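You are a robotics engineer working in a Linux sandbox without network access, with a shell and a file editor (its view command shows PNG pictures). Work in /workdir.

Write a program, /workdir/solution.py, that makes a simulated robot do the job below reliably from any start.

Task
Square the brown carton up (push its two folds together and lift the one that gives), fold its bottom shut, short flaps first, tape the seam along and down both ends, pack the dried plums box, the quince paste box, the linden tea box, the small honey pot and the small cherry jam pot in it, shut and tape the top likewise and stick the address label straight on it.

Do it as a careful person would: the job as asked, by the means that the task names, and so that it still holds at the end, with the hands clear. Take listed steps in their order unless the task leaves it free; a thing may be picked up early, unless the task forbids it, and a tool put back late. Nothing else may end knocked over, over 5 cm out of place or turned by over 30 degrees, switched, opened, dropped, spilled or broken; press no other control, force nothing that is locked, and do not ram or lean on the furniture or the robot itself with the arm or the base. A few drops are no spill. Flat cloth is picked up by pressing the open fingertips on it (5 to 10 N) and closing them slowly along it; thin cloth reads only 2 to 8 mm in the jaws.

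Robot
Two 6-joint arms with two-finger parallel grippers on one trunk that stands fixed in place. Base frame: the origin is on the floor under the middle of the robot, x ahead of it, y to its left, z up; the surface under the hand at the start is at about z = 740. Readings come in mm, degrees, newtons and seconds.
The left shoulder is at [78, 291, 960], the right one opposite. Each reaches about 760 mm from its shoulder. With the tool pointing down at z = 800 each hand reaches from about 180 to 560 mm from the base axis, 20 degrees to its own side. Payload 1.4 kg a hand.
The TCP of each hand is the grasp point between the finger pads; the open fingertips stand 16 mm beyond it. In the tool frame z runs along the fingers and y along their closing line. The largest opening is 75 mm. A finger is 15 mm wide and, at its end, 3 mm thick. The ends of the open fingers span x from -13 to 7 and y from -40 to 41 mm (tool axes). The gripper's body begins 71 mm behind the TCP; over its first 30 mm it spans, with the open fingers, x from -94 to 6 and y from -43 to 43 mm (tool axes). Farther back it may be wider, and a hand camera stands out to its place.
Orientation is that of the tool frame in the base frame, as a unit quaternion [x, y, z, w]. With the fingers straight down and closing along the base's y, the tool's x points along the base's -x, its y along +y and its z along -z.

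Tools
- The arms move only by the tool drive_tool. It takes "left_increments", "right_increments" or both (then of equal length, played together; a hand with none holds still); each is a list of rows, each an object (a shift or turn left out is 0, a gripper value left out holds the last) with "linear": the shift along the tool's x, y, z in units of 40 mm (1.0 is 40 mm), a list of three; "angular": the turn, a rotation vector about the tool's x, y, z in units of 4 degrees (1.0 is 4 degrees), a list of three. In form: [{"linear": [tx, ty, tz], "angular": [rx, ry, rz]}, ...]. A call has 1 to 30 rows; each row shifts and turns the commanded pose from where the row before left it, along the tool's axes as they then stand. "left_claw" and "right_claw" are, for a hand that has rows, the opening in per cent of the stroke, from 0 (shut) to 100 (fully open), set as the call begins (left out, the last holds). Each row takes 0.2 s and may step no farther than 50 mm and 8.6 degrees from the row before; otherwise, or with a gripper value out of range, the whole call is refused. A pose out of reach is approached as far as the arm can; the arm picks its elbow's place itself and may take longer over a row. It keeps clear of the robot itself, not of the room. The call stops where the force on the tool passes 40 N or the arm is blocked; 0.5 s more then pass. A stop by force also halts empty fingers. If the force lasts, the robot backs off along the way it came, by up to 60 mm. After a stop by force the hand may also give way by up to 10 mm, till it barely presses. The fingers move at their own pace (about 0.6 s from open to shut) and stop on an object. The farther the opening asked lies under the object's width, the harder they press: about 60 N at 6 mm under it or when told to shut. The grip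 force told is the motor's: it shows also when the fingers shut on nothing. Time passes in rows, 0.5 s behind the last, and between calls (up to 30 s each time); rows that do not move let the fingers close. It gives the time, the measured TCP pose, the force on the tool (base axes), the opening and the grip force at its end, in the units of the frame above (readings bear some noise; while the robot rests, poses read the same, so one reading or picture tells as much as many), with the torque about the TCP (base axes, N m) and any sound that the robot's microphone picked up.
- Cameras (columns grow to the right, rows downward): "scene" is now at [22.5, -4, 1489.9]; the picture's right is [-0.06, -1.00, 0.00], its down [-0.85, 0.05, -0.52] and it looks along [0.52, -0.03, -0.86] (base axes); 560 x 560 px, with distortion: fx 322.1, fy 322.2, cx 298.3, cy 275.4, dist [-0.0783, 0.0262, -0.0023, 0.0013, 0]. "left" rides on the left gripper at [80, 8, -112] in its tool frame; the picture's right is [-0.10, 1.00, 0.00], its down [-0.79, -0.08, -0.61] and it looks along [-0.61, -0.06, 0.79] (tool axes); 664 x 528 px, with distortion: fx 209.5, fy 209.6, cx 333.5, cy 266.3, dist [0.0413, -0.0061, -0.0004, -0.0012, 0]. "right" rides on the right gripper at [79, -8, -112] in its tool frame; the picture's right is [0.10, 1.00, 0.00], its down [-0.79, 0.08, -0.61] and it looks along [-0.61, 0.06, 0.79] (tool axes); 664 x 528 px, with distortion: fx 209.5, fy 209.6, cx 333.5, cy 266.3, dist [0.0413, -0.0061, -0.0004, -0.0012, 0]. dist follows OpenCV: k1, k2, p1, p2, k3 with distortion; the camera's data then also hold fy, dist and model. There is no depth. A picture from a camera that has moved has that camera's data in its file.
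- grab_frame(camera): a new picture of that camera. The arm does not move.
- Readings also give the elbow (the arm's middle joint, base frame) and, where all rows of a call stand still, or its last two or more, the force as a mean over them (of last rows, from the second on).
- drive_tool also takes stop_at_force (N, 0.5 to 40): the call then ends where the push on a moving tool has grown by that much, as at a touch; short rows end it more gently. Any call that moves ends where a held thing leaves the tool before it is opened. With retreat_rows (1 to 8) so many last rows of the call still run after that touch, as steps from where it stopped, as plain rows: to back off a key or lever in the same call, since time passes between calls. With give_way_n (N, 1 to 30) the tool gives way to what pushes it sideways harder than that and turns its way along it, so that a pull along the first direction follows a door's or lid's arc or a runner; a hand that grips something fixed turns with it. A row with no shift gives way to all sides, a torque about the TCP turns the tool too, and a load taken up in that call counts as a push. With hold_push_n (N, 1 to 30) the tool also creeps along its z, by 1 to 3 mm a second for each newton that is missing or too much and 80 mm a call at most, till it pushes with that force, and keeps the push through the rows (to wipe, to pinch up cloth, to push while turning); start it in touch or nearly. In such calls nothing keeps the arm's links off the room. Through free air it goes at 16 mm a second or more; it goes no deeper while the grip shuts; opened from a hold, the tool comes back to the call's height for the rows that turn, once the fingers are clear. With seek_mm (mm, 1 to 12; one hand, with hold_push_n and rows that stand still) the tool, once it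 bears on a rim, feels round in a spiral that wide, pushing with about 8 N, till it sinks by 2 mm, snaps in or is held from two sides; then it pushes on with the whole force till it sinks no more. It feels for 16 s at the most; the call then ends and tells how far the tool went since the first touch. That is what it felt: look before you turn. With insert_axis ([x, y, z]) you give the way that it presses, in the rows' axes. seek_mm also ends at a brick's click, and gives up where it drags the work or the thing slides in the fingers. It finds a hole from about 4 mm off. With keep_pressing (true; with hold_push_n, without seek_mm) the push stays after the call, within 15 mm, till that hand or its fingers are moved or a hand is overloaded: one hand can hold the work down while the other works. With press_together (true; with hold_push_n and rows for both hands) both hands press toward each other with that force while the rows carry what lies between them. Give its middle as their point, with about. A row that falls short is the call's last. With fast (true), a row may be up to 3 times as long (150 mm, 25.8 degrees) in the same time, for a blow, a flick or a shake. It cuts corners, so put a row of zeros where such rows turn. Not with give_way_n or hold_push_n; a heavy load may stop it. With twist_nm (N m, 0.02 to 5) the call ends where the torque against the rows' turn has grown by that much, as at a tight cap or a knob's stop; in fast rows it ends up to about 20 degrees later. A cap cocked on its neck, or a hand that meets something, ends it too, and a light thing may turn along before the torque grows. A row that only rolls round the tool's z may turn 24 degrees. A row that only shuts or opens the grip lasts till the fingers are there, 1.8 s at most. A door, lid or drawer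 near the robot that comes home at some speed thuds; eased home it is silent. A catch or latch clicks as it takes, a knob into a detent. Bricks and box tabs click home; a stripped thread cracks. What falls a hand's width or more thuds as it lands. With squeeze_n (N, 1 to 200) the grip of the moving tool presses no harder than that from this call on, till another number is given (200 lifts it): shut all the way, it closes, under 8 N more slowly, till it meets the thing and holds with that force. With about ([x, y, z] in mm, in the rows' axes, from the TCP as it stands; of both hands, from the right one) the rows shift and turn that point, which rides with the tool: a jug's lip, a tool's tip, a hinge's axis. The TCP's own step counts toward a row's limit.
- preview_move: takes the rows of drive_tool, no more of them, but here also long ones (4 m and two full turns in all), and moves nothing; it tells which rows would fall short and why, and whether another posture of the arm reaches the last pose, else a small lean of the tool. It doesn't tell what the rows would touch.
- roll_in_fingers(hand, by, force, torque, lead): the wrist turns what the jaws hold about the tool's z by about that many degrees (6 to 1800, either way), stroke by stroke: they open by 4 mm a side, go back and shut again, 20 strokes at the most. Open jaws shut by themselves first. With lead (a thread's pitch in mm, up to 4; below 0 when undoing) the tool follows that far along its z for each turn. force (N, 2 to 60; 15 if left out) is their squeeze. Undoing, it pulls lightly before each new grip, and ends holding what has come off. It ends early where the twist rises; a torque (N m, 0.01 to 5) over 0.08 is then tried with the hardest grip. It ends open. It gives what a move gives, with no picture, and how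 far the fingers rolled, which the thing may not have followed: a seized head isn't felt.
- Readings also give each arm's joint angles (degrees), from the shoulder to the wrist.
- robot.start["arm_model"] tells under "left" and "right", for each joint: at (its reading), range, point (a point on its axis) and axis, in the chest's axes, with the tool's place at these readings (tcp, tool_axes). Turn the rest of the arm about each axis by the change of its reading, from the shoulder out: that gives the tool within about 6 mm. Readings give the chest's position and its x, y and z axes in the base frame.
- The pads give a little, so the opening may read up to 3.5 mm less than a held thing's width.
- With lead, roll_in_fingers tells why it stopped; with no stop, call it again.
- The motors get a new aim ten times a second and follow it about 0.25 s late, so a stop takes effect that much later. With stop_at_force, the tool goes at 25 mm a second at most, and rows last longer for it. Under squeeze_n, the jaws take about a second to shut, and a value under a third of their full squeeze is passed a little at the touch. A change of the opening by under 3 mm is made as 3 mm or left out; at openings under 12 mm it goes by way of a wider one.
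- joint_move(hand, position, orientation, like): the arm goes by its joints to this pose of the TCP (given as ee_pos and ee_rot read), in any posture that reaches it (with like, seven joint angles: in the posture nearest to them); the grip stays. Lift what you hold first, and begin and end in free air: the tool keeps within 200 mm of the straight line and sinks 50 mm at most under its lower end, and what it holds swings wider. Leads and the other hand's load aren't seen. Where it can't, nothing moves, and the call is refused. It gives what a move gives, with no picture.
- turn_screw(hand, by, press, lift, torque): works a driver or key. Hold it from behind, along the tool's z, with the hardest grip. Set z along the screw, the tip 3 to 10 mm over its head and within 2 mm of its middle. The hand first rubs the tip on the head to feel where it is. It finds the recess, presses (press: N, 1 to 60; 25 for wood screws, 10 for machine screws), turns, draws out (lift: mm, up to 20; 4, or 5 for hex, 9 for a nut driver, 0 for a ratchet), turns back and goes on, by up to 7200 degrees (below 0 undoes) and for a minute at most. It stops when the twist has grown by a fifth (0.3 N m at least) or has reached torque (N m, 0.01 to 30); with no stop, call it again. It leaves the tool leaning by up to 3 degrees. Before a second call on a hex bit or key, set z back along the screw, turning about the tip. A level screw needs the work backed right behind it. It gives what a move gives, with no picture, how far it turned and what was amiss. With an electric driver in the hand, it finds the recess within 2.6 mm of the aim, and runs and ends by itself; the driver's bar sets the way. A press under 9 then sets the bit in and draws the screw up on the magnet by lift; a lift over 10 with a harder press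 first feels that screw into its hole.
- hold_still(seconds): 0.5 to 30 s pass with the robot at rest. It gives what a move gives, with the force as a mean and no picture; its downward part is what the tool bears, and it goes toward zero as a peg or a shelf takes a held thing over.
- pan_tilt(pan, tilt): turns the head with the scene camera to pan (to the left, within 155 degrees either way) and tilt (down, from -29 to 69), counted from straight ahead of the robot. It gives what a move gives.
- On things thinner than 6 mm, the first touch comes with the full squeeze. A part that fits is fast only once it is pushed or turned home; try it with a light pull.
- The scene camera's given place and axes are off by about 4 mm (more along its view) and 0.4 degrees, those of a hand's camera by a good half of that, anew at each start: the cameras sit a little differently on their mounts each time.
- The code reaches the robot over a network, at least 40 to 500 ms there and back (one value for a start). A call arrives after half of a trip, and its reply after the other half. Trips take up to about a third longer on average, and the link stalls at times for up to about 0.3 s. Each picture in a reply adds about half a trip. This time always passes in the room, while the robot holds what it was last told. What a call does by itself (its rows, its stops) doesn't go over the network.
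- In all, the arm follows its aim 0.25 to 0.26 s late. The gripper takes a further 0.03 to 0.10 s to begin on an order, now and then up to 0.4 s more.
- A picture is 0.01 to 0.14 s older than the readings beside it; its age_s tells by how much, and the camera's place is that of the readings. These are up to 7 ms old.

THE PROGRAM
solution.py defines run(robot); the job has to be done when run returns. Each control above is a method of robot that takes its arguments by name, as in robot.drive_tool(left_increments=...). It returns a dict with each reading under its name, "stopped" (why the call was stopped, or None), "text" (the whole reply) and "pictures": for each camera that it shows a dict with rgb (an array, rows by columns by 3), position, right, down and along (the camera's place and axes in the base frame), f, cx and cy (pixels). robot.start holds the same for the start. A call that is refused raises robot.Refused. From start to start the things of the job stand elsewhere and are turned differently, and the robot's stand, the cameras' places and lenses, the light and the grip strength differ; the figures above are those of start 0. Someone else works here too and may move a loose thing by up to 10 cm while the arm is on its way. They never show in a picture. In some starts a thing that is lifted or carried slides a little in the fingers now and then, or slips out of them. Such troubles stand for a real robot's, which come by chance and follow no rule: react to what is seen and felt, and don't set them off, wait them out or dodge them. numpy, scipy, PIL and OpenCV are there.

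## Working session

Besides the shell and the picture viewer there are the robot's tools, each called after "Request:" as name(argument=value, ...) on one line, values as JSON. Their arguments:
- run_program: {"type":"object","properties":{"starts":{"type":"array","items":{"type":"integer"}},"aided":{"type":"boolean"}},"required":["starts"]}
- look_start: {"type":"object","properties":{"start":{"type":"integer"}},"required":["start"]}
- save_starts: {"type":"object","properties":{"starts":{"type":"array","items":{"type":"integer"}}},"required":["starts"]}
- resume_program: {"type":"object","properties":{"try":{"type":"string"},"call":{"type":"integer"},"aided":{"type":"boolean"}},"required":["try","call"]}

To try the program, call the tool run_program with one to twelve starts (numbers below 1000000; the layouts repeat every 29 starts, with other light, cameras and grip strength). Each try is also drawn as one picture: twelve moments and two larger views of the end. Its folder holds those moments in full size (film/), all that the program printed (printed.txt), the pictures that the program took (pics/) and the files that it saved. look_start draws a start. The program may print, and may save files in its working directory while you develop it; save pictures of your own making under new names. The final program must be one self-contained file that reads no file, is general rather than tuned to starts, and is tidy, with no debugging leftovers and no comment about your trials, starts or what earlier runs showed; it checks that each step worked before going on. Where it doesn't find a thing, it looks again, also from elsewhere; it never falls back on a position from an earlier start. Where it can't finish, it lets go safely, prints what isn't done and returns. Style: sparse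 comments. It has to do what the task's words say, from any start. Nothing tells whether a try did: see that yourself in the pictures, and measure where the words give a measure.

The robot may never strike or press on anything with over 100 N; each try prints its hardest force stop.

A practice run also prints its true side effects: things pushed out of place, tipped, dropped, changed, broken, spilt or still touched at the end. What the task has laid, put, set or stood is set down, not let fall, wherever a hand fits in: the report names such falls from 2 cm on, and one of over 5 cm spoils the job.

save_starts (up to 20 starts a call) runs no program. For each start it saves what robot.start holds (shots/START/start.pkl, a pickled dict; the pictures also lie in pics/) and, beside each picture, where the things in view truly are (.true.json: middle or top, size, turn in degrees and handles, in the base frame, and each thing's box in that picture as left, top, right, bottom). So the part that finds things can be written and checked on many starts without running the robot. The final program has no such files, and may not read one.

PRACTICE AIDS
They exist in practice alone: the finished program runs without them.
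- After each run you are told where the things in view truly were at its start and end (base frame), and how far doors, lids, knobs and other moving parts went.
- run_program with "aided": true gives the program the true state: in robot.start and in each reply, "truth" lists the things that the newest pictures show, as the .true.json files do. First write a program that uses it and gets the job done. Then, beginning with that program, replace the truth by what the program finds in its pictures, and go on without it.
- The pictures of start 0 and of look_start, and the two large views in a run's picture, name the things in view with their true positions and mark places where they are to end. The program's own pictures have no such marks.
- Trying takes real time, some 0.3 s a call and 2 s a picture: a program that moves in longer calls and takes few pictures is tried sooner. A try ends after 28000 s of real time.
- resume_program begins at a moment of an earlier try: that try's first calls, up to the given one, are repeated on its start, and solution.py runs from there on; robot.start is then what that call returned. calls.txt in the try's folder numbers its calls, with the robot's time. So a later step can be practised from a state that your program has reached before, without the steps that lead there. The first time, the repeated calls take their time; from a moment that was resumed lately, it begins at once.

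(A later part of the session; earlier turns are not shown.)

Request:
run_program(starts=[4,6,7,8,9,10,11,14,15,16,17,18], aided=true)

```text
start 4: the program ran to its end; ended at 930 s after 492 calls; force stops 1, the hardest at 40 N; side effects: none; picture: runs/097_start4/film.png
truly, at the start (base frame, mm): brown carton middle [359.0, 86.0, 742.0], turned -60.0 degrees; dried plums box middle [343.0, 301.0, 758.0], turned -89.0 degrees; brown carton inside top [320.0, 64.0, 818.0], turned -60.0 degrees; quince paste box middle [321.0, 521.0, 754.0], turned 31.0 degrees; linden tea box middle [479.0, 465.0, 760.0], turned -162.0 degrees; small honey pot middle [449.0, -499.0, 761.0], turned -13.0 degrees; small cherry jam pot middle [556.0, -445.0, 761.0], turned 42.0 degrees; address label middle [428.0, 308.0, 815.0], turned -87.0 degrees; brown carton back bottom flap middle [356.0, -88.0, 751.0], turned to 0.0 degrees (shut 90.0, open 0.0); brown carton front bottom flap middle [282.0, 42.0, 742.0], turned to 0.0 degrees (shut 90.0, open 0.0); brown carton left bottom flap middle [268.0, 74.0, 748.0], turned to 0.0 degrees (shut 90.0, open 0.0); brown carton left wall middle [341.0, 117.0, 748.0], turned to 2.0 degrees (shut 90.0, open 0.0); brown carton left top flap middle [415.0, 159.0, 748.0], turned to 0.0 degrees (shut 90.0, open 0.0); label feeder middle [454.0, 309.0, 777.0], turned -87.0 degrees; brown carton back wall middle [433.0, -44.0, 751.0], turned to 178.0 degrees (shut 90.0, open 0.0); brown carton front top flap middle [436.0, 130.0, 742.0], turned to 0.0 degrees (shut 90.0, open 0.0)
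truly, at the end (base frame, mm): brown carton middle [457.0, 97.0, 742.0], turned -109.0 degrees; dried plums box middle [281.0, 349.0, 758.0], turned -93.0 degrees; brown carton inside top [415.0, 112.0, 818.0], turned -109.0 degrees; quince paste box middle [321.0, 521.0, 754.0], turned 31.0 degrees; small honey pot middle [449.0, -499.0, 761.0], turned -13.0 degrees; small cherry jam pot middle [377.0, -519.0, 761.0], turned -49.0 degrees; address label middle [429.0, 308.0, 815.0], turned -87.0 degrees; brown carton left wall middle [475.0, 149.0, 795.0], turned to 41.7 degrees (shut 90.0, open 0.0); label feeder middle [454.0, 310.0, 777.0], turned -87.0 degrees; brown carton left top flap middle [555.0, 121.0, 795.0], turned to -0.3 degrees (shut 90.0, open 0.0); brown carton left bottom flap middle [395.0, 177.0, 795.0], turned to 0.0 degrees (shut 90.0, open 0.0); brown carton front bottom flap middle [373.0, 127.0, 742.0], turned to 1.1 degrees (shut 90.0, open 0.0); leaflet middle [716.0, 89.0, 873.0], turned -86.0 degrees; brown carton back wall middle [420.0, -8.0, 845.0], turned to 138.3 degrees (shut 90.0, open 0.0); brown carton back top flap middle [503.0, -38.0, 845.0], turned to 0.1 degrees (shut 90.0, open 0.0); brown carton back bottom flap middle [336.0, 21.0, 845.0], turned to 0.0 degrees (shut 90.0, open 0.0)
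truly, parts that move: brown carton back bottom flap turns from 90 (shut) to 0 (open) degrees: 0 at the start, 0 to 0 on the way, 0 at the end; brown carton front bottom flap turns from 90 (shut) to 0 (open) degrees: 0 at the start, 0 to 1.1 on the way, 1.1 at the end; brown carton left bottom flap turns from 90 (shut) to 0 (open) degrees: 0 at the start, 0 to 0 on the way, 0 at the end; brown carton left wall turns from 90 (shut) to 0 (open) degrees: 2 at the start, 2 to 95.3 on the way, 41.7 at the end; brown carton left top flap turns from 90 (shut) to 0 (open) degrees: 0 at the start, -0.4 to 0 on the way, -0.3 at the end; brown carton back wall turns from 90 (shut) to 0 (open) degrees: 178 at the start, 84.7 to 178 on the way, 138.3 at the end; brown carton front top flap turns from 90 (shut) to 0 (open) degrees: 0 at the start, 0 to 1.1 on the way, 1.1 at the end; brown carton back top flap turns from 90 (shut) to 0 (open) degrees: 0 at the start, 0 to 0.1 on the way, 0.1 at the end
GAVE UP at square the carton up; troubles 6; sim 929 s, real 1848 s

start 6: the program ran to its end; ended at 910 s after 549 calls; force stops 1, the hardest at 40 N; side effects: none; picture: runs/097_start6/film.png
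truly, at the start (base frame, mm): brown carton middle [463.0, 11.0, 742.0], turned -97.0 degrees; dried plums box middle [415.0, 216.0, 758.0], turned 133.0 degrees; brown carton inside top [419.0, 16.0, 818.0], turned -97.0 degrees; quince paste box middle [590.0, 430.0, 754.0], turned 40.0 degrees; linden tea box middle [691.0, 184.0, 760.0], turned 124.0 degrees; small honey pot middle [400.0, -522.0, 761.0], turned 72.0 degrees; small cherry jam pot middle [490.0, -545.0, 761.0], turned 7.0 degrees; address label middle [524.0, 295.0, 815.0], turned -102.0 degrees; red tape gun middle [520.0, -357.0, 769.0], turned 13.0 degrees; brown carton right bottom flap middle [355.0, -162.0, 744.0], turned to -0.0 degrees (shut 90.0, open 0.0); brown carton right wall middle [440.0, -173.0, 744.0], turned to 2.0 degrees (shut 90.0, open 0.0); label feeder middle [550.0, 290.0, 777.0], turned -102.0 degrees; brown carton right top flap middle [524.0, -184.0, 744.0], turned to -0.0 degrees (shut 90.0, open 0.0); brown carton back bottom flap middle [356.0, -127.0, 751.0], turned to 0.0 degrees (shut 90.0, open 0.0); brown carton back wall middle [444.0, -138.0, 751.0], turned to 178.0 degrees (shut 90.0, open 0.0)
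truly, at the end (base frame, mm): brown carton middle [341.0, -3.0, 866.0], turned -93.0 degrees; dried plums box middle [396.0, 350.0, 758.0], turned 180.0 degrees; brown carton inside top [418.0, -7.0, 911.0], turned -93.0 degrees; quince paste box middle [472.0, 438.0, 754.0], turned 43.0 degrees; linden tea box middle [415.0, 505.0, 760.0], turned -126.0 degrees; small honey pot middle [378.0, -483.0, 761.0], turned 133.0 degrees; small cherry jam pot middle [378.0, -573.0, 761.0], turned -24.0 degrees; address label middle [524.0, 295.0, 815.0], turned -102.0 degrees; brown carton right bottom flap middle [413.0, -119.0, 951.0], turned to 1.3 degrees (shut 90.0, open 0.0); brown carton right wall middle [413.0, -120.0, 866.0], turned to 88.6 degrees (shut 90.0, open 0.0); brown carton back bottom flap middle [494.0, -14.0, 955.0], turned to 0.8 degrees (shut 90.0, open 0.0); brown carton back wall middle [495.0, -14.0, 866.0], turned to 91.4 degrees (shut 90.0, open 0.0); brown carton right top flap middle [412.0, -120.0, 782.0], turned to 0.0 degrees (shut 90.0, open 0.0); brown carton front bottom flap middle [340.0, -3.0, 955.0], turned to -1.5 degrees (shut 90.0, open 0.0); brown carton back top flap middle [494.0, -14.0, 778.0], turned to 0.5 degrees (shut 90.0, open 0.0); brown carton left bottom flap middle [424.0, 103.0, 951.0], turned to 0.0 degrees (shut 90.0, open 0.0)
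truly, parts that move: brown carton right bottom flap turns from 90 (shut) to 0 (open) degrees: -0 at the start, -0 to 1.3 on the way, 1.3 at the end; brown carton right wall turns from 90 (shut) to 0 (open) degrees: 2 at the start, 2 to 134.6 on the way, 88.6 at the end; brown carton right top flap turns from 90 (shut) to 0 (open) degrees: -0 at the start, -0 to -0 on the way, 0 at the end; brown carton back bottom flap turns from 90 (shut) to 0 (open) degrees: 0 at the start, -17 to 9.1 on the way, 0.8 at the end; brown carton back wall turns from 90 (shut) to 0 (open) degrees: 178 at the start, 45.4 to 178 on the way, 91.4 at the end; brown carton front bottom flap turns from 90 (shut) to 0 (open) degrees: 0 at the start, -13.2 to 0 on the way, -1.5 at the end; brown carton left bottom flap turns from 90 (shut) to 0 (open) degrees: 0 at the start, 0 to 0 on the way, 0 at the end; brown carton left wall turns from 90 (shut) to 0 (open) degrees: 2 at the start, 2 to 134.6 on the way, 88.7 at the end
GAVE UP at fold the short flaps of the bottom; troubles 6; sim 909 s, real 1773 s

start 7: the program ran to its end; ended at 2490 s after 1322 calls; force stops 0; side effects: none; picture: runs/097_start7/film.png
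truly, at the start (base frame, mm): dried plums box middle [375.0, 251.0, 758.0], turned 65.0 degrees; brown carton inside top [307.0, 73.0, 818.0], turned -97.0 degrees; quince paste box middle [270.0, 281.0, 754.0], turned 139.0 degrees; linden tea box middle [383.0, 431.0, 760.0], turned -27.0 degrees; small honey pot middle [368.0, -474.0, 761.0], turned 165.0 degrees; small cherry jam pot middle [499.0, -382.0, 761.0], turned 121.0 degrees; address label middle [504.0, 270.0, 815.0], turned -93.0 degrees; brown carton left bottom flap middle [271.0, 113.0, 748.0], turned to 0.0 degrees (shut 90.0, open 0.0); brown carton left wall middle [355.0, 103.0, 748.0], turned to 2.0 degrees (shut 90.0, open 0.0); brown carton front bottom flap middle [263.0, 78.0, 742.0], turned to 0.0 degrees (shut 90.0, open 0.0); brown carton left top flap middle [440.0, 94.0, 748.0], turned to 0.0 degrees (shut 90.0, open 0.0); red tape gun middle [439.0, -263.0, 769.0], turned 0.0 degrees; brown carton front top flap middle [440.0, 58.0, 742.0], turned to 0.0 degrees (shut 90.0, open 0.0); label feeder middle [530.0, 268.0, 777.0], turned -93.0 degrees; brown carton back bottom flap middle [246.0, -70.0, 751.0], turned to 0.0 degrees (shut 90.0, open 0.0); brown carton back wall middle [334.0, -81.0, 751.0], turned to 178.0 degrees (shut 90.0, open 0.0)
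truly, at the end (base frame, mm): brown carton middle [534.0, 27.0, 792.0], turned -53.0 degrees; address label middle [502.0, -6.0, 845.0], turned -143.0 degrees
truly, parts that move: brown carton left bottom flap turns from 90 (shut) to 0 (open) degrees: 0 at the start, 0 to 145.5 on the way, 89.7 at the end; brown carton left wall turns from 90 (shut) to 0 (open) degrees: 2 at the start, 2 to 135 on the way, 89.4 at the end; brown carton front bottom flap turns from 90 (shut) to 0 (open) degrees: 0 at the start, 0 to 90.3 on the way, 90.1 at the end; brown carton left top flap turns from 90 (shut) to 0 (open) degrees: 0 at the start, 0 to 136.7 on the way, 89.9 at the end; brown carton front top flap turns from 90 (shut) to 0 (open) degrees: 0 at the start, -1.6 to 90.3 on the way, 90.2 at the end; brown carton back bottom flap turns from 90 (shut) to 0 (open) degrees: 0 at the start, -17.1 to 90.3 on the way, 90 at the end; brown carton back wall turns from 90 (shut) to 0 (open) degrees: 178 at the start, 45 to 178 on the way, 90.6 at the end; brown carton right wall turns from 90 (shut) to 0 (open) degrees: 2 at the start, 2 to 135 on the way, 89.4 at the end
ALL DONE; troubles 4; sim 2490 s, real 5566 s

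start 8: the program ran to its end; ended at 1003 s after 501 calls; force stops 0; side effects: none; picture: runs/097_start8/film.png
truly, at the start (base frame, mm): dried plums box middle [476.0, 333.0, 758.0], turned 145.0 degrees; brown carton inside top [506.0, 129.0, 818.0], turned -117.0 degrees; quince paste box middle [468.0, 520.0, 754.0], turned -143.0 degrees; linden tea box middle [659.0, 579.0, 760.0], turned 60.0 degrees; small honey pot middle [516.0, -415.0, 761.0], turned -100.0 degrees; small cherry jam pot middle [607.0, -409.0, 761.0], turned 112.0 degrees; address label middle [614.0, 339.0, 815.0], turned -82.0 degrees; brown carton right bottom flap middle [387.0, -18.0, 744.0], turned to -0.0 degrees (shut 90.0, open 0.0); brown carton back bottom flap middle [399.0, 15.0, 751.0], turned to 0.0 degrees (shut 90.0, open 0.0); brown carton back wall middle [479.0, -25.0, 751.0], turned to 178.0 degrees (shut 90.0, open 0.0); brown carton front bottom flap middle [467.0, 149.0, 742.0], turned to 0.0 degrees (shut 90.0, open 0.0); brown carton back top flap middle [558.0, -65.0, 751.0], turned to 0.0 degrees (shut 90.0, open 0.0); brown carton left bottom flap middle [486.0, 178.0, 748.0], turned to 0.0 degrees (shut 90.0, open 0.0); brown carton left wall middle [562.0, 140.0, 748.0], turned to 2.0 degrees (shut 90.0, open 0.0); brown carton front top flap middle [625.0, 69.0, 742.0], turned to 0.0 degrees (shut 90.0, open 0.0); brown carton left top flap middle [638.0, 102.0, 748.0], turned to 0.0 degrees (shut 90.0, open 0.0)
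truly, at the end (base frame, mm): brown carton middle [389.0, -92.0, 866.0], turned -90.0 degrees; dried plums box middle [476.0, 333.0, 758.0], turned 145.0 degrees; brown carton inside top [466.0, -92.0, 911.0], turned -90.0 degrees; linden tea box middle [421.0, 424.0, 760.0], turned 81.0 degrees; small honey pot middle [516.0, -415.0, 761.0], turned -100.0 degrees; small cherry jam pot middle [540.0, -502.0, 761.0], turned 112.0 degrees; address label middle [614.0, 339.0, 815.0], turned -82.0 degrees; brown carton left bottom flap middle [465.0, 5.0, 951.0], turned to 1.5 degrees (shut 90.0, open 0.0); brown carton left wall middle [466.0, 5.0, 866.0], turned to 78.8 degrees (shut 90.0, open 0.0); brown carton back bottom flap middle [540.0, -121.0, 955.0], turned to 0.9 degrees (shut 90.0, open 0.0); brown carton back wall middle [540.0, -121.0, 866.0], turned to 101.2 degrees (shut 90.0, open 0.0); brown carton front bottom flap middle [388.0, -92.0, 955.0], turned to -1.5 degrees (shut 90.0, open 0.0); brown carton back top flap middle [540.0, -121.0, 778.0], turned to 0.6 degrees (shut 90.0, open 0.0); brown carton right bottom flap middle [464.0, -218.0, 951.0], turned to -0.0 degrees (shut 90.0, open 0.0); brown carton front top flap middle [389.0, -92.0, 778.0], turned to -0.3 degrees (shut 90.0, open 0.0); brown carton right wall middle [464.0, -218.0, 866.0], turned to 78.8 degrees (shut 90.0, open 0.0)
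truly, parts that move: brown carton right bottom flap turns from 90 (shut) to 0 (open) degrees: -0 at the start, -0 to -0 on the way, -0 at the end; brown carton back bottom flap turns from 90 (shut) to 0 (open) degrees: 0 at the start, -14.3 to 8 on the way, 0.9 at the end; brown carton back wall turns from 90 (shut) to 0 (open) degrees: 178 at the start, 45 to 178 on the way, 101.2 at the end; brown carton front bottom flap turns from 90 (shut) to 0 (open) degrees: 0 at the start, -14 to 0.4 on the way, -1.5 at the end; brown carton back top flap turns from 90 (shut) to 0 (open) degrees: 0 at the start, 0 to 0.7 on the way, 0.6 at the end; brown carton left bottom flap turns from 90 (shut) to 0 (open) degrees: 0 at the start, 0 to 1.6 on the way, 1.5 at the end; brown carton left wall turns from 90 (shut) to 0 (open) degrees: 2 at the start, 2 to 135 on the way, 78.8 at the end; brown carton front top flap turns from 90 (shut) to 0 (open) degrees: 0 at the start, -6.5 to 3.8 on the way, -0.3 at the end
GAVE UP at fold the short flaps of the bottom; troubles 6; sim 1000 s, real 1847 s

start 9: the program ran to its end; ended at 2198 s after 1176 calls; force stops 0; side effects: sk parcel front top is still touched; sk tape gun is still touched; picture: runs/097_start9/film.png
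truly, at the start (base frame, mm): brown carton middle [434.0, 42.0, 742.0], turned -89.0 degrees; dried plums box middle [336.0, 253.0, 758.0], turned -143.0 degrees; brown carton inside top [389.0, 41.0, 818.0], turned -89.0 degrees; quince paste box middle [405.0, 446.0, 754.0], turned 116.0 degrees; linden tea box middle [638.0, 394.0, 760.0], turned -62.0 degrees; small honey pot middle [524.0, -448.0, 761.0], turned -157.0 degrees; small cherry jam pot middle [409.0, -434.0, 761.0], turned 140.0 degrees; address label middle [537.0, 247.0, 815.0], turned -76.0 degrees; red tape gun middle [482.0, -301.0, 769.0], turned 4.0 degrees; brown carton right bottom flap middle [353.0, -145.0, 744.0], turned to -0.0 degrees (shut 90.0, open 0.0); brown carton back bottom flap middle [348.0, -110.0, 751.0], turned to 0.0 degrees (shut 90.0, open 0.0); brown carton right wall middle [438.0, -143.0, 744.0], turned to 2.0 degrees (shut 90.0, open 0.0); brown carton back wall middle [437.0, -108.0, 751.0], turned to 178.0 degrees (shut 90.0, open 0.0)
truly, at the end (base frame, mm): brown carton middle [513.0, -90.0, 792.0], turned -49.0 degrees; address label middle [537.0, 247.0, 815.0], turned -76.0 degrees; brown carton front top flap middle [484.0, -115.0, 843.0], turned to 90.3 degrees (shut 90.0, open 0.0); red tape gun middle [327.0, 5.0, 980.0], turned -49.0 degrees; brown carton left top flap middle [407.0, -85.0, 839.0], turned to 90.0 degrees (shut 90.0, open 0.0); brown carton back top flap middle [427.0, -166.0, 843.0], turned to 90.3 degrees (shut 90.0, open 0.0); brown carton left wall middle [382.0, -57.0, 792.0], turned to 89.7 degrees (shut 90.0, open 0.0); brown carton back wall middle [398.0, -191.0, 792.0], turned to 90.3 degrees (shut 90.0, open 0.0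); leaflet middle [773.0, -99.0, 873.0], turned -88.0 degrees; label feeder middle [562.0, 253.0, 777.0], turned -76.0 degrees
truly, parts that move: brown carton right bottom flap turns from 90 (shut) to 0 (open) degrees: -0 at the start, -0 to 140.5 on the way, 89.7 at the end; brown carton back bottom flap turns from 90 (shut) to 0 (open) degrees: 0 at the start, -15.3 to 90.3 on the way, 90.2 at the end; brown carton right wall turns from 90 (shut) to 0 (open) degrees: 2 at the start, 2 to 135 on the way, 89.7 at the end; brown carton back wall turns from 90 (shut) to 0 (open) degrees: 178 at the start, 45 to 178 on the way, 90.3 at the end; brown carton left wall turns from 90 (shut) to 0 (open) degrees: 2 at the start, 2 to 135 on the way, 89.7 at the end; brown carton front top flap turns from 90 (shut) to 0 (open) degrees: 0 at the start, -0.6 to 90.3 on the way, 90.3 at the end; brown carton back top flap turns from 90 (shut) to 0 (open) degrees: 0 at the start, -20.1 to 90.3 on the way, 90.3 at the end; brown carton left top flap turns from 90 (shut) to 0 (open) degrees: 0 at the start, 0 to 137.4 on the way, 90 at the end
GAVE UP at tape the top; troubles 6; sim 2196 s, real 4842 s

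start 10: the program ran to its end; ended at 2544 s after 1232 calls; force stops 0; side effects: none; picture: runs/097_start10/film.png
truly, at the start (base frame, mm): brown carton middle [435.0, -42.0, 742.0], turned -72.0 degrees; dried plums box middle [318.0, 258.0, 758.0], turned 110.0 degrees; brown carton inside top [392.0, -56.0, 818.0], turned -72.0 degrees; quince paste box middle [392.0, 409.0, 754.0], turned 172.0 degrees; linden tea box middle [596.0, 84.0, 760.0], turned -118.0 degrees; small honey pot middle [398.0, -514.0, 761.0], turned 162.0 degrees; small cherry jam pot middle [587.0, -544.0, 761.0], turned 79.0 degrees; address label middle [432.0, 249.0, 815.0], turned -59.0 degrees; red tape gun middle [427.0, -371.0, 769.0], turned -5.0 degrees; label feeder middle [454.0, 263.0, 777.0], turned -59.0 degrees; brown carton right bottom flap middle [413.0, -244.0, 744.0], turned to -0.0 degrees (shut 90.0, open 0.0); brown carton back bottom flap middle [398.0, -212.0, 751.0], turned to 0.0 degrees (shut 90.0, open 0.0); brown carton back wall middle [482.0, -184.0, 751.0], turned to 178.0 degrees (shut 90.0, open 0.0)
truly, at the end (base frame, mm): address label middle [489.0, -55.0, 845.0], turned -150.0 degrees
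truly, parts that move: brown carton right bottom flap turns from 90 (shut) to 0 (open) degrees: -0 at the start, -0 to 139 on the way, 89.7 at the end; brown carton back bottom flap turns from 90 (shut) to 0 (open) degrees: 0 at the start, -17.5 to 90.3 on the way, 90 at the end; brown carton back wall turns from 90 (shut) to 0 (open) degrees: 178 at the start, 45 to 178 on the way, 90.7 at the end; brown carton left bottom flap turns from 90 (shut) to 0 (open) degrees: 0 at the start, 0 to 142.1 on the way, 89.7 at the end; brown carton left wall turns from 90 (shut) to 0 (open) degrees: 2 at the start, 2 to 135 on the way, 89.3 at the end; brown carton front bottom flap turns from 90 (shut) to 0 (open) degrees: 0 at the start, -0.4 to 90.3 on the way, 90 at the end; brown carton left top flap turns from 90 (shut) to 0 (open) degrees: 0 at the start, 0 to 139.4 on the way, 89.9 at the end; brown carton front top flap turns from 90 (shut) to 0 (open) degrees: 0 at the start, -1.3 to 90.3 on the way, 90.2 at the end
ALL DONE; troubles 1; sim 2543 s, real 5588 s

start 11: the program ran to its end; ended at 418 s after 282 calls; force stops 0; side effects: none; picture: runs/097_start11/film.png
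truly, at the start (base frame, mm): dried plums box middle [468.0, 407.0, 758.0], turned 172.0 degrees; brown carton inside top [409.0, -43.0, 818.0], turned 5.0 degrees; quince paste box middle [368.0, 446.0, 754.0], turned -112.0 degrees; linden tea box middle [331.0, 278.0, 760.0], turned -173.0 degrees; small honey pot middle [305.0, -484.0, 761.0], turned -55.0 degrees; small cherry jam pot middle [598.0, -526.0, 761.0], turned -42.0 degrees; address label middle [526.0, 226.0, 815.0], turned -83.0 degrees; red tape gun middle [467.0, -266.0, 769.0], turned 13.0 degrees; label feeder middle [552.0, 230.0, 777.0], turned -83.0 degrees
truly, at the end (base frame, mm): dried plums box middle [468.0, 407.0, 758.0], turned 172.0 degrees; brown carton inside top [359.0, -60.0, 819.0], turned -72.0 degrees; quince paste box middle [368.0, 446.0, 754.0], turned -112.0 degrees; linden tea box middle [334.0, 348.0, 760.0], turned 149.0 degrees; small honey pot middle [305.0, -484.0, 761.0], turned -55.0 degrees; small cherry jam pot middle [444.0, -500.0, 761.0], turned -103.0 degrees; address label middle [526.0, 226.0, 815.0], turned -83.0 degrees
truly, parts that move: brown carton left top flap turns from 90 (shut) to 0 (open) degrees: 0 at the start, 0 to 0.5 on the way, 0.4 at the end; brown carton front top flap turns from 90 (shut) to 0 (open) degrees: 0 at the start, 0 to 0 on the way, -0 at the end; brown carton back top flap turns from 90 (shut) to 0 (open) degrees: 0 at the start, 0 to 0 on the way, 0 at the end; brown carton left wall turns from 90 (shut) to 0 (open) degrees: 2 at the start, 2 to 2 on the way, 2 at the end; brown carton right top flap turns from 90 (shut) to 0 (open) degrees: -0 at the start, -0 to -0 on the way, -0 at the end; brown carton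 back wall turns from 90 (shut) to 0 (open) degrees: 178 at the start, 178 to 178 on the way, 178 at the end; brown carton left bottom flap turns from 90 (shut) to 0 (open) degrees: 0 at the start, 0 to 0 on the way, 0 at the end; brown carton front bottom flap turns from 90 (shut) to 0 (open) degrees: 0 at the start, 0 to 0 on the way, 0 at the end
GAVE UP at square the carton up; troubles 6; sim 415 s, real 896 s

start 14: the program ran to its end; ended at 803 s after 489 calls; force stops 0; side effects: none; picture: runs/097_start14/film.png
truly, at the start (base frame, mm): brown carton middle [466.0, 81.0, 742.0], turned -87.0 degrees; dried plums box middle [504.0, 277.0, 758.0], turned 36.0 degrees; brown carton inside top [422.0, 79.0, 818.0], turned -87.0 degrees; quince paste box middle [523.0, 457.0, 754.0], turned 22.0 degrees; linden tea box middle [657.0, 101.0, 760.0], turned -60.0 degrees; small honey pot middle [433.0, -446.0, 761.0], turned 65.0 degrees; small cherry jam pot middle [647.0, -485.0, 761.0], turned 167.0 degrees; address label middle [611.0, 290.0, 815.0], turned -86.0 degrees; brown carton back bottom flap middle [384.0, -73.0, 751.0], turned to 0.0 degrees (shut 90.0, open 0.0); brown carton back wall middle [473.0, -69.0, 751.0], turned to 178.0 degrees (shut 90.0, open 0.0); brown carton front bottom flap middle [377.0, 76.0, 742.0], turned to 0.0 degrees (shut 90.0, open 0.0); brown carton left bottom flap middle [380.0, 112.0, 748.0], turned to 0.0 degrees (shut 90.0, open 0.0); red tape gun middle [491.0, -248.0, 769.0], turned 2.0 degrees; brown carton back top flap middle [562.0, -65.0, 751.0], turned to 0.0 degrees (shut 90.0, open 0.0); brown carton left wall middle [464.0, 116.0, 748.0], turned to 2.0 degrees (shut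 90.0, open 0.0); brown carton front top flap middle [555.0, 85.0, 742.0], turned to 0.0 degrees (shut 90.0, open 0.0)
truly, at the end (base frame, mm): brown carton middle [346.0, -165.0, 866.0], turned -94.0 degrees; dried plums box middle [465.0, 349.0, 758.0], turned -30.0 degrees; brown carton inside top [423.0, -170.0, 911.0], turned -94.0 degrees; linden tea box middle [379.0, 420.0, 760.0], turned 78.0 degrees; small honey pot middle [433.0, -446.0, 761.0], turned 65.0 degrees; small cherry jam pot middle [432.0, -524.0, 761.0], turned 77.0 degrees; address label middle [611.0, 290.0, 815.0], turned -86.0 degrees; brown carton left bottom flap middle [428.0, -72.0, 951.0], turned to 1.5 degrees (shut 90.0, open 0.0); brown carton left wall middle [429.0, -71.0, 866.0], turned to 80.0 degrees (shut 90.0, open 0.0); brown carton back bottom flap middle [495.0, -200.0, 955.0], turned to 0.8 degrees (shut 90.0, open 0.0); brown carton back wall middle [495.0, -201.0, 866.0], turned to 100.0 degrees (shut 90.0, open 0.0); brown carton front bottom flap middle [345.0, -164.0, 955.0], turned to -1.5 degrees (shut 90.0, open 0.0); brown carton back top flap middle [495.0, -200.0, 778.0], turned to 0.5 degrees (shut 90.0, open 0.0); brown carton right bottom flap middle [413.0, -294.0, 951.0], turned to -0.0 degrees (shut 90.0, open 0.0); brown carton right wall middle [413.0, -294.0, 866.0], turned to 80.0 degrees (shut 90.0, open 0.0); brown carton front top flap middle [346.0, -165.0, 778.0], turned to -0.1 degrees (shut 90.0, open 0.0)
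truly, parts that move: brown carton back bottom flap turns from 90 (shut) to 0 (open) degrees: 0 at the start, -15.8 to 9.3 on the way, 0.8 at the end; brown carton back wall turns from 90 (shut) to 0 (open) degrees: 178 at the start, 45 to 178 on the way, 100 at the end; brown carton front bottom flap turns from 90 (shut) to 0 (open) degrees: 0 at the start, -13.2 to 1.1 on the way, -1.5 at the end; brown carton left bottom flap turns from 90 (shut) to 0 (open) degrees: 0 at the start, 0 to 1.6 on the way, 1.5 at the end; brown carton back top flap turns from 90 (shut) to 0 (open) degrees: 0 at the start, 0 to 0.5 on the way, 0.5 at the end; brown carton left wall turns from 90 (shut) to 0 (open) degrees: 2 at the start, 2 to 135 on the way, 80 at the end; brown carton front top flap turns from 90 (shut) to 0 (open) degrees: 0 at the start, -6 to 1.1 on the way, -0.1 at the end; brown carton left top flap turns from 90 (shut) to 0 (open) degrees: 0 at the start, 0 to 0.8 on the way, 0.8 at the end
GAVE UP at fold the short flaps of the bottom; troubles 6; sim 802 s, real 1573 s

start 15: the program ran to its end; ended at 2702 s after 1528 calls; force stops 0; side effects: none; picture: runs/097_start15/film.png
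truly, at the start (base frame, mm): dried plums box middle [389.0, 380.0, 758.0], turned -169.0 degrees; brown carton inside top [430.0, 146.0, 818.0], turned -77.0 degrees; quince paste box middle [501.0, 403.0, 754.0], turned -19.0 degrees; linden tea box middle [629.0, 479.0, 760.0], turned -46.0 degrees; small honey pot middle [547.0, -460.0, 761.0], turned 87.0 degrees; small cherry jam pot middle [535.0, -361.0, 761.0], turned 109.0 degrees; address label middle [614.0, 323.0, 815.0], turned -78.0 degrees; brown carton back bottom flap middle [421.0, -10.0, 751.0], turned to 0.0 degrees (shut 90.0, open 0.0); brown carton right bottom flap middle [432.0, -44.0, 744.0], turned to -0.0 degrees (shut 90.0, open 0.0); brown carton front bottom flap middle [387.0, 136.0, 742.0], turned to 0.0 degrees (shut 90.0, open 0.0); brown carton back wall middle [507.0, 9.0, 751.0], turned to 178.0 degrees (shut 90.0, open 0.0); brown carton left bottom flap middle [383.0, 171.0, 748.0], turned to 0.0 degrees (shut 90.0, open 0.0); red tape gun middle [484.0, -238.0, 769.0], turned 0.0 degrees; brown carton left wall middle [466.0, 190.0, 748.0], turned to 2.0 degrees (shut 90.0, open 0.0); brown carton back top flap middle [594.0, 29.0, 751.0], turned to 0.0 degrees (shut 90.0, open 0.0); brown carton front top flap middle [560.0, 175.0, 742.0], turned to 0.0 degrees (shut 90.0, open 0.0)
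truly, at the end (base frame, mm): address label middle [471.0, 2.0, 845.0], turned -156.0 degrees; red tape gun middle [476.0, -242.0, 769.0], turned -1.0 degrees; brown carton right wall middle [487.0, -110.0, 792.0], turned to 89.7 degrees (shut 90.0, open 0.0); brown carton right top flap middle [471.0, -75.0, 839.0], turned to 89.9 degrees (shut 90.0, open 0.0); brown carton back wall middle [371.0, -40.0, 792.0], turned to 90.3 degrees (shut 90.0, open 0.0); brown carton back top flap middle [406.0, -24.0, 843.0], turned to 90.1 degrees (shut 90.0, open 0.0); brown carton back bottom flap middle [406.0, -24.0, 742.0], turned to 90.0 degrees (shut 90.0, open 0.0); brown carton front top flap middle [477.0, 8.0, 843.0], turned to 90.2 degrees (shut 90.0, open 0.0); brown carton left top flap middle [411.0, 59.0, 839.0], turned to 89.9 degrees (shut 90.0, open 0.0); brown carton left wall middle [395.0, 94.0, 792.0], turned to 89.7 degrees (shut 90.0, open 0.0)
truly, parts that move: brown carton back bottom flap turns from 90 (shut) to 0 (open) degrees: 0 at the start, -17.9 to 90.3 on the way, 90 at the end; brown carton right bottom flap turns from 90 (shut) to 0 (open) degrees: -0 at the start, -0 to 143.4 on the way, 89.7 at the end; brown carton front bottom flap turns from 90 (shut) to 0 (open) degrees: 0 at the start, 0 to 90.3 on the way, 90 at the end; brown carton back wall turns from 90 (shut) to 0 (open) degrees: 178 at the start, 45 to 178 on the way, 90.3 at the end; brown carton left bottom flap turns from 90 (shut) to 0 (open) degrees: 0 at the start, 0 to 144.6 on the way, 89.7 at the end; brown carton left wall turns from 90 (shut) to 0 (open) degrees: 2 at the start, 2 to 135 on the way, 89.7 at the end; brown carton back top flap turns from 90 (shut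) to 0 (open) degrees: 0 at the start, -23.2 to 90.3 on the way, 90.1 at the end; brown carton front top flap turns from 90 (shut) to 0 (open) degrees: 0 at the start, -1.7 to 90.3 on the way, 90.2 at the end
GAVE UP at put the tape gun back; troubles 4; sim 2702 s, real 6121 s

start 16: the program ran to its end; ended at 699 s after 474 calls; force stops 0; side effects: none; picture: runs/097_start16/film.png
truly, at the start (base frame, mm): brown carton middle [498.0, 72.0, 742.0], turned -78.0 degrees; dried plums box middle [553.0, 241.0, 758.0], turned 5.0 degrees; brown carton inside top [455.0, 62.0, 818.0], turned -78.0 degrees; quince paste box middle [471.0, 438.0, 754.0], turned 37.0 degrees; linden tea box middle [673.0, 446.0, 760.0], turned 89.0 degrees; small honey pot middle [508.0, -472.0, 761.0], turned 42.0 degrees; small cherry jam pot middle [726.0, -435.0, 761.0], turned 123.0 degrees; address label middle [673.0, 290.0, 815.0], turned -109.0 degrees; brown carton back bottom flap middle [443.0, -94.0, 751.0], turned to 0.0 degrees (shut 90.0, open 0.0); brown carton front bottom flap middle [412.0, 53.0, 742.0], turned to 0.0 degrees (shut 90.0, open 0.0); brown carton left bottom flap middle [408.0, 88.0, 748.0], turned to 0.0 degrees (shut 90.0, open 0.0); brown carton back wall middle [530.0, -75.0, 751.0], turned to 178.0 degrees (shut 90.0, open 0.0); brown carton left wall middle [491.0, 106.0, 748.0], turned to 2.0 degrees (shut 90.0, open 0.0); brown carton back top flap middle [617.0, -56.0, 751.0], turned to 0.0 degrees (shut 90.0, open 0.0); brown carton front top flap middle [585.0, 91.0, 742.0], turned to 0.0 degrees (shut 90.0, open 0.0); brown carton left top flap middle [574.0, 124.0, 748.0], turned to 0.0 degrees (shut 90.0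, open 0.0)
truly, at the end (base frame, mm): brown carton middle [342.0, -111.0, 862.0], turned -97.0 degrees; dried plums box middle [492.0, 347.0, 758.0], turned 31.0 degrees; brown carton inside top [417.0, -121.0, 909.0], turned -97.0 degrees; small honey pot middle [435.0, -456.0, 761.0], turned 102.0 degrees; small cherry jam pot middle [405.0, -540.0, 761.0], turned 128.0 degrees; address label middle [673.0, 290.0, 815.0], turned -109.0 degrees; brown carton left bottom flap middle [427.0, -23.0, 950.0], turned to 1.5 degrees (shut 90.0, open 0.0); brown carton left wall middle [430.0, -23.0, 865.0], turned to 80.4 degrees (shut 90.0, open 0.0); brown carton back bottom flap middle [486.0, -156.0, 956.0], turned to 0.3 degrees (shut 90.0, open 0.0); brown carton back wall middle [489.0, -156.0, 867.0], turned to 99.6 degrees (shut 90.0, open 0.0); brown carton front bottom flap middle [340.0, -111.0, 951.0], turned to 1.2 degrees (shut 90.0, open 0.0); brown carton back top flap middle [492.0, -156.0, 778.0], turned to 0.5 degrees (shut 90.0, open 0.0); brown carton right bottom flap middle [398.0, -244.0, 949.0], turned to -0.0 degrees (shut 90.0, open 0.0); brown carton right wall middle [401.0, -244.0, 864.0], turned to 80.4 degrees (shut 90.0, open 0.0); brown carton front top flap middle [344.0, -111.0, 773.0], turned to -1.4 degrees (shut 90.0, open 0.0); label feeder middle [698.0, 281.0, 777.0], turned -109.0 degrees
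truly, parts that move: brown carton back bottom flap turns from 90 (shut) to 0 (open) degrees: 0 at the start, -17 to 6.1 on the way, 0.3 at the end; brown carton front bottom flap turns from 90 (shut) to 0 (open) degrees: 0 at the start, 0 to 1.3 on the way, 1.2 at the end; brown carton left bottom flap turns from 90 (shut) to 0 (open) degrees: 0 at the start, 0 to 1.8 on the way, 1.5 at the end; brown carton back wall turns from 90 (shut) to 0 (open) degrees: 178 at the start, 45 to 178 on the way, 99.6 at the end; brown carton left wall turns from 90 (shut) to 0 (open) degrees: 2 at the start, 2 to 135 on the way, 80.4 at the end; brown carton back top flap turns from 90 (shut) to 0 (open) degrees: 0 at the start, 0 to 0.5 on the way, 0.5 at the end; brown carton front top flap turns from 90 (shut) to 0 (open) degrees: 0 at the start, -1.4 to 0.4 on the way, -1.4 at the end; brown carton left top flap turns from 90 (shut) to 0 (open) degrees: 0 at the start, 0 to 0.8 on the way, 0.4 at the end
GAVE UP at fold the short flaps of the bottom; troubles 6; sim 699 s, real 1397 s

start 17: the program ran to its end; ended at 877 s after 544 calls; force stops 0; side effects: none; picture: runs/097_start17/film.png
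truly, at the start (base frame, mm): brown carton middle [359.0, 65.0, 742.0], turned -75.0 degrees; dried plums box middle [602.0, 45.0, 758.0], turned -69.0 degrees; brown carton inside top [316.0, 53.0, 818.0], turned -75.0 degrees; quince paste box middle [385.0, 268.0, 754.0], turned 144.0 degrees; linden tea box middle [486.0, 449.0, 760.0], turned 15.0 degrees; small honey pot middle [451.0, -452.0, 761.0], turned 109.0 degrees; small cherry jam pot middle [351.0, -517.0, 761.0], turned -179.0 degrees; address label middle [539.0, 254.0, 815.0], turned -99.0 degrees; brown carton left wall middle [350.0, 99.0, 748.0], turned to 2.0 degrees (shut 90.0, open 0.0); brown carton left top flap middle [432.0, 121.0, 748.0], turned to 0.0 degrees (shut 90.0, open 0.0); brown carton left bottom flap middle [268.0, 77.0, 748.0], turned to 0.0 degrees (shut 90.0, open 0.0); brown carton front top flap middle [445.0, 88.0, 742.0], turned to 0.0 degrees (shut 90.0, open 0.0); brown carton front bottom flap middle [273.0, 42.0, 742.0], turned to 0.0 degrees (shut 90.0, open 0.0); label feeder middle [565.0, 250.0, 777.0], turned -99.0 degrees; red tape gun middle [451.0, -272.0, 769.0], turned 15.0 degrees; brown carton back wall middle [398.0, -80.0, 751.0], turned to 178.0 degrees (shut 90.0, open 0.0)
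truly, at the end (base frame, mm): brown carton middle [370.0, -138.0, 866.0], turned -95.0 degrees; dried plums box middle [270.0, 346.0, 758.0], turned 61.0 degrees; brown carton inside top [446.0, -144.0, 911.0], turned -95.0 degrees; quince paste box middle [377.0, 347.0, 754.0], turned -120.0 degrees; small honey pot middle [384.0, -430.0, 761.0], turned 104.0 degrees; small cherry jam pot middle [351.0, -517.0, 761.0], turned -179.0 degrees; address label middle [539.0, 254.0, 815.0], turned -99.0 degrees; brown carton left bottom flap middle [453.0, -46.0, 951.0], turned to 1.5 degrees (shut 90.0, open 0.0); brown carton back bottom flap middle [518.0, -175.0, 955.0], turned to 0.8 degrees (shut 90.0, open 0.0); brown carton left wall middle [453.0, -45.0, 866.0], turned to 80.3 degrees (shut 90.0, open 0.0); brown carton back wall middle [519.0, -175.0, 866.0], turned to 99.7 degrees (shut 90.0, open 0.0); brown carton front bottom flap middle [369.0, -138.0, 955.0], turned to -1.5 degrees (shut 90.0, open 0.0); brown carton back top flap middle [519.0, -175.0, 778.0], turned to 0.4 degrees (shut 90.0, open 0.0); brown carton right bottom flap middle [435.0, -268.0, 951.0], turned to -0.0 degrees (shut 90.0, open 0.0); brown carton right wall middle [435.0, -268.0, 866.0], turned to 80.3 degrees (shut 90.0, open 0.0); brown carton front top flap middle [370.0, -138.0, 778.0], turned to -0.0 degrees (shut 90.0, open 0.0)
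truly, parts that move: brown carton left wall turns from 90 (shut) to 0 (open) degrees: 2 at the start, 2 to 135 on the way, 80.3 at the end; brown carton left top flap turns from 90 (shut) to 0 (open) degrees: 0 at the start, 0 to 1.1 on the way, 1.1 at the end; brown carton left bottom flap turns from 90 (shut) to 0 (open) degrees: 0 at the start, 0 to 1.5 on the way, 1.5 at the end; brown carton front top flap turns from 90 (shut) to 0 (open) degrees: 0 at the start, -5.2 to 1.3 on the way, -0 at the end; brown carton front bottom flap turns from 90 (shut) to 0 (open) degrees: 0 at the start, -12.4 to 0.3 on the way, -1.5 at the end; brown carton back wall turns from 90 (shut) to 0 (open) degrees: 178 at the start, 45 to 178 on the way, 99.7 at the end; brown carton right bottom flap turns from 90 (shut) to 0 (open) degrees: -0 at the start, -0 to -0 on the way, -0 at the end; brown carton back bottom flap turns from 90 (shut) to 0 (open) degrees: 0 at the start, -17.6 to 9.9 on the way, 0.8 at the end
GAVE UP at fold the short flaps of the bottom; troubles 6; sim 876 s, real 1711 s

start 18: the program ran to its end; ended at 823 s after 473 calls; force stops 0; side effects: none; picture: runs/097_start18/film.png
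truly, at the start (base frame, mm): brown carton middle [430.0, 60.0, 742.0], turned -80.0 degrees; dried plums box middle [628.0, 38.0, 758.0], turned -55.0 degrees; brown carton inside top [386.0, 53.0, 818.0], turned -80.0 degrees; quince paste box middle [426.0, 465.0, 754.0], turned -122.0 degrees; linden tea box middle [344.0, 299.0, 760.0], turned -22.0 degrees; small honey pot middle [377.0, -461.0, 761.0], turned -104.0 degrees; small cherry jam pot middle [670.0, -117.0, 761.0], turned -149.0 degrees; address label middle [492.0, 284.0, 815.0], turned -52.0 degrees; label feeder middle [512.0, 300.0, 777.0], turned -52.0 degrees; brown carton left wall middle [423.0, 95.0, 748.0], turned to 2.0 degrees (shut 90.0, open 0.0); brown carton left bottom flap middle [340.0, 80.0, 748.0], turned to 0.0 degrees (shut 90.0, open 0.0); brown carton left top flap middle [507.0, 110.0, 748.0], turned to 0.0 degrees (shut 90.0, open 0.0); brown carton front bottom flap middle [342.0, 45.0, 742.0], turned to 0.0 degrees (shut 90.0, open 0.0); brown carton front top flap middle [517.0, 76.0, 742.0], turned to 0.0 degrees (shut 90.0, open 0.0); red tape gun middle [455.0, -268.0, 769.0], turned -3.0 degrees; brown carton back wall middle [456.0, -87.0, 751.0], turned to 178.0 degrees (shut 90.0, open 0.0)
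truly, at the end (base frame, mm): brown carton middle [289.0, 163.0, 866.0], turned -76.0 degrees; dried plums box middle [354.0, 397.0, 758.0], turned -28.0 degrees; brown carton inside top [363.0, 182.0, 911.0], turned -76.0 degrees; quince paste box middle [426.0, 465.0, 754.0], turned -122.0 degrees; linden tea box middle [335.0, 323.0, 760.0], turned -4.0 degrees; address label middle [492.0, 284.0, 815.0], turned -52.0 degrees; brown carton right bottom flap middle [391.0, 71.0, 951.0], turned to 1.5 degrees (shut 90.0, open 0.0); brown carton back bottom flap middle [439.0, 194.0, 955.0], turned to 0.8 degrees (shut 90.0, open 0.0); brown carton right wall middle [392.0, 70.0, 866.0], turned to 87.2 degrees (shut 90.0, open 0.0); brown carton back wall middle [440.0, 194.0, 866.0], turned to 92.8 degrees (shut 90.0, open 0.0); brown carton front bottom flap middle [287.0, 163.0, 955.0], turned to -3.6 degrees (shut 90.0, open 0.0); brown carton back top flap middle [439.0, 194.0, 778.0], turned to 0.5 degrees (shut 90.0, open 0.0); brown carton left bottom flap middle [337.0, 287.0, 951.0], turned to 0.0 degrees (shut 90.0, open 0.0); brown carton left wall middle [337.0, 287.0, 866.0], turned to 87.2 degrees (shut 90.0, open 0.0); brown carton front top flap middle [289.0, 163.0, 778.0], turned to -0.4 degrees (shut 90.0, open 0.0); label feeder middle [512.0, 300.0, 777.0], turned -52.0 degrees
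truly, parts that move: brown carton left wall turns from 90 (shut) to 0 (open) degrees: 2 at the start, 2 to 135 on the way, 87.2 at the end; brown carton left bottom flap turns from 90 (shut) to 0 (open) degrees: 0 at the start, 0 to 0 on the way, 0 at the end; brown carton left top flap turns from 90 (shut) to 0 (open) degrees: 0 at the start, 0 to 0.9 on the way, 0.9 at the end; brown carton front bottom flap turns from 90 (shut) to 0 (open) degrees: 0 at the start, -15.8 to 0.2 on the way, -3.6 at the end; brown carton front top flap turns from 90 (shut) to 0 (open) degrees: 0 at the start, -6.4 to 2 on the way, -0.4 at the end; brown carton back wall turns from 90 (shut) to 0 (open) degrees: 178 at the start, 45 to 178 on the way, 92.8 at the end; brown carton right bottom flap turns from 90 (shut) to 0 (open) degrees: -0 at the start, -0 to 1.7 on the way, 1.5 at the end; brown carton back bottom flap turns from 90 (shut) to 0 (open) degrees: 0 at the start, -17.3 to 9.9 on the way, 0.8 at the end
GAVE UP at fold the short flaps of the bottom; troubles 6; sim 822 s, real 1626 s
```

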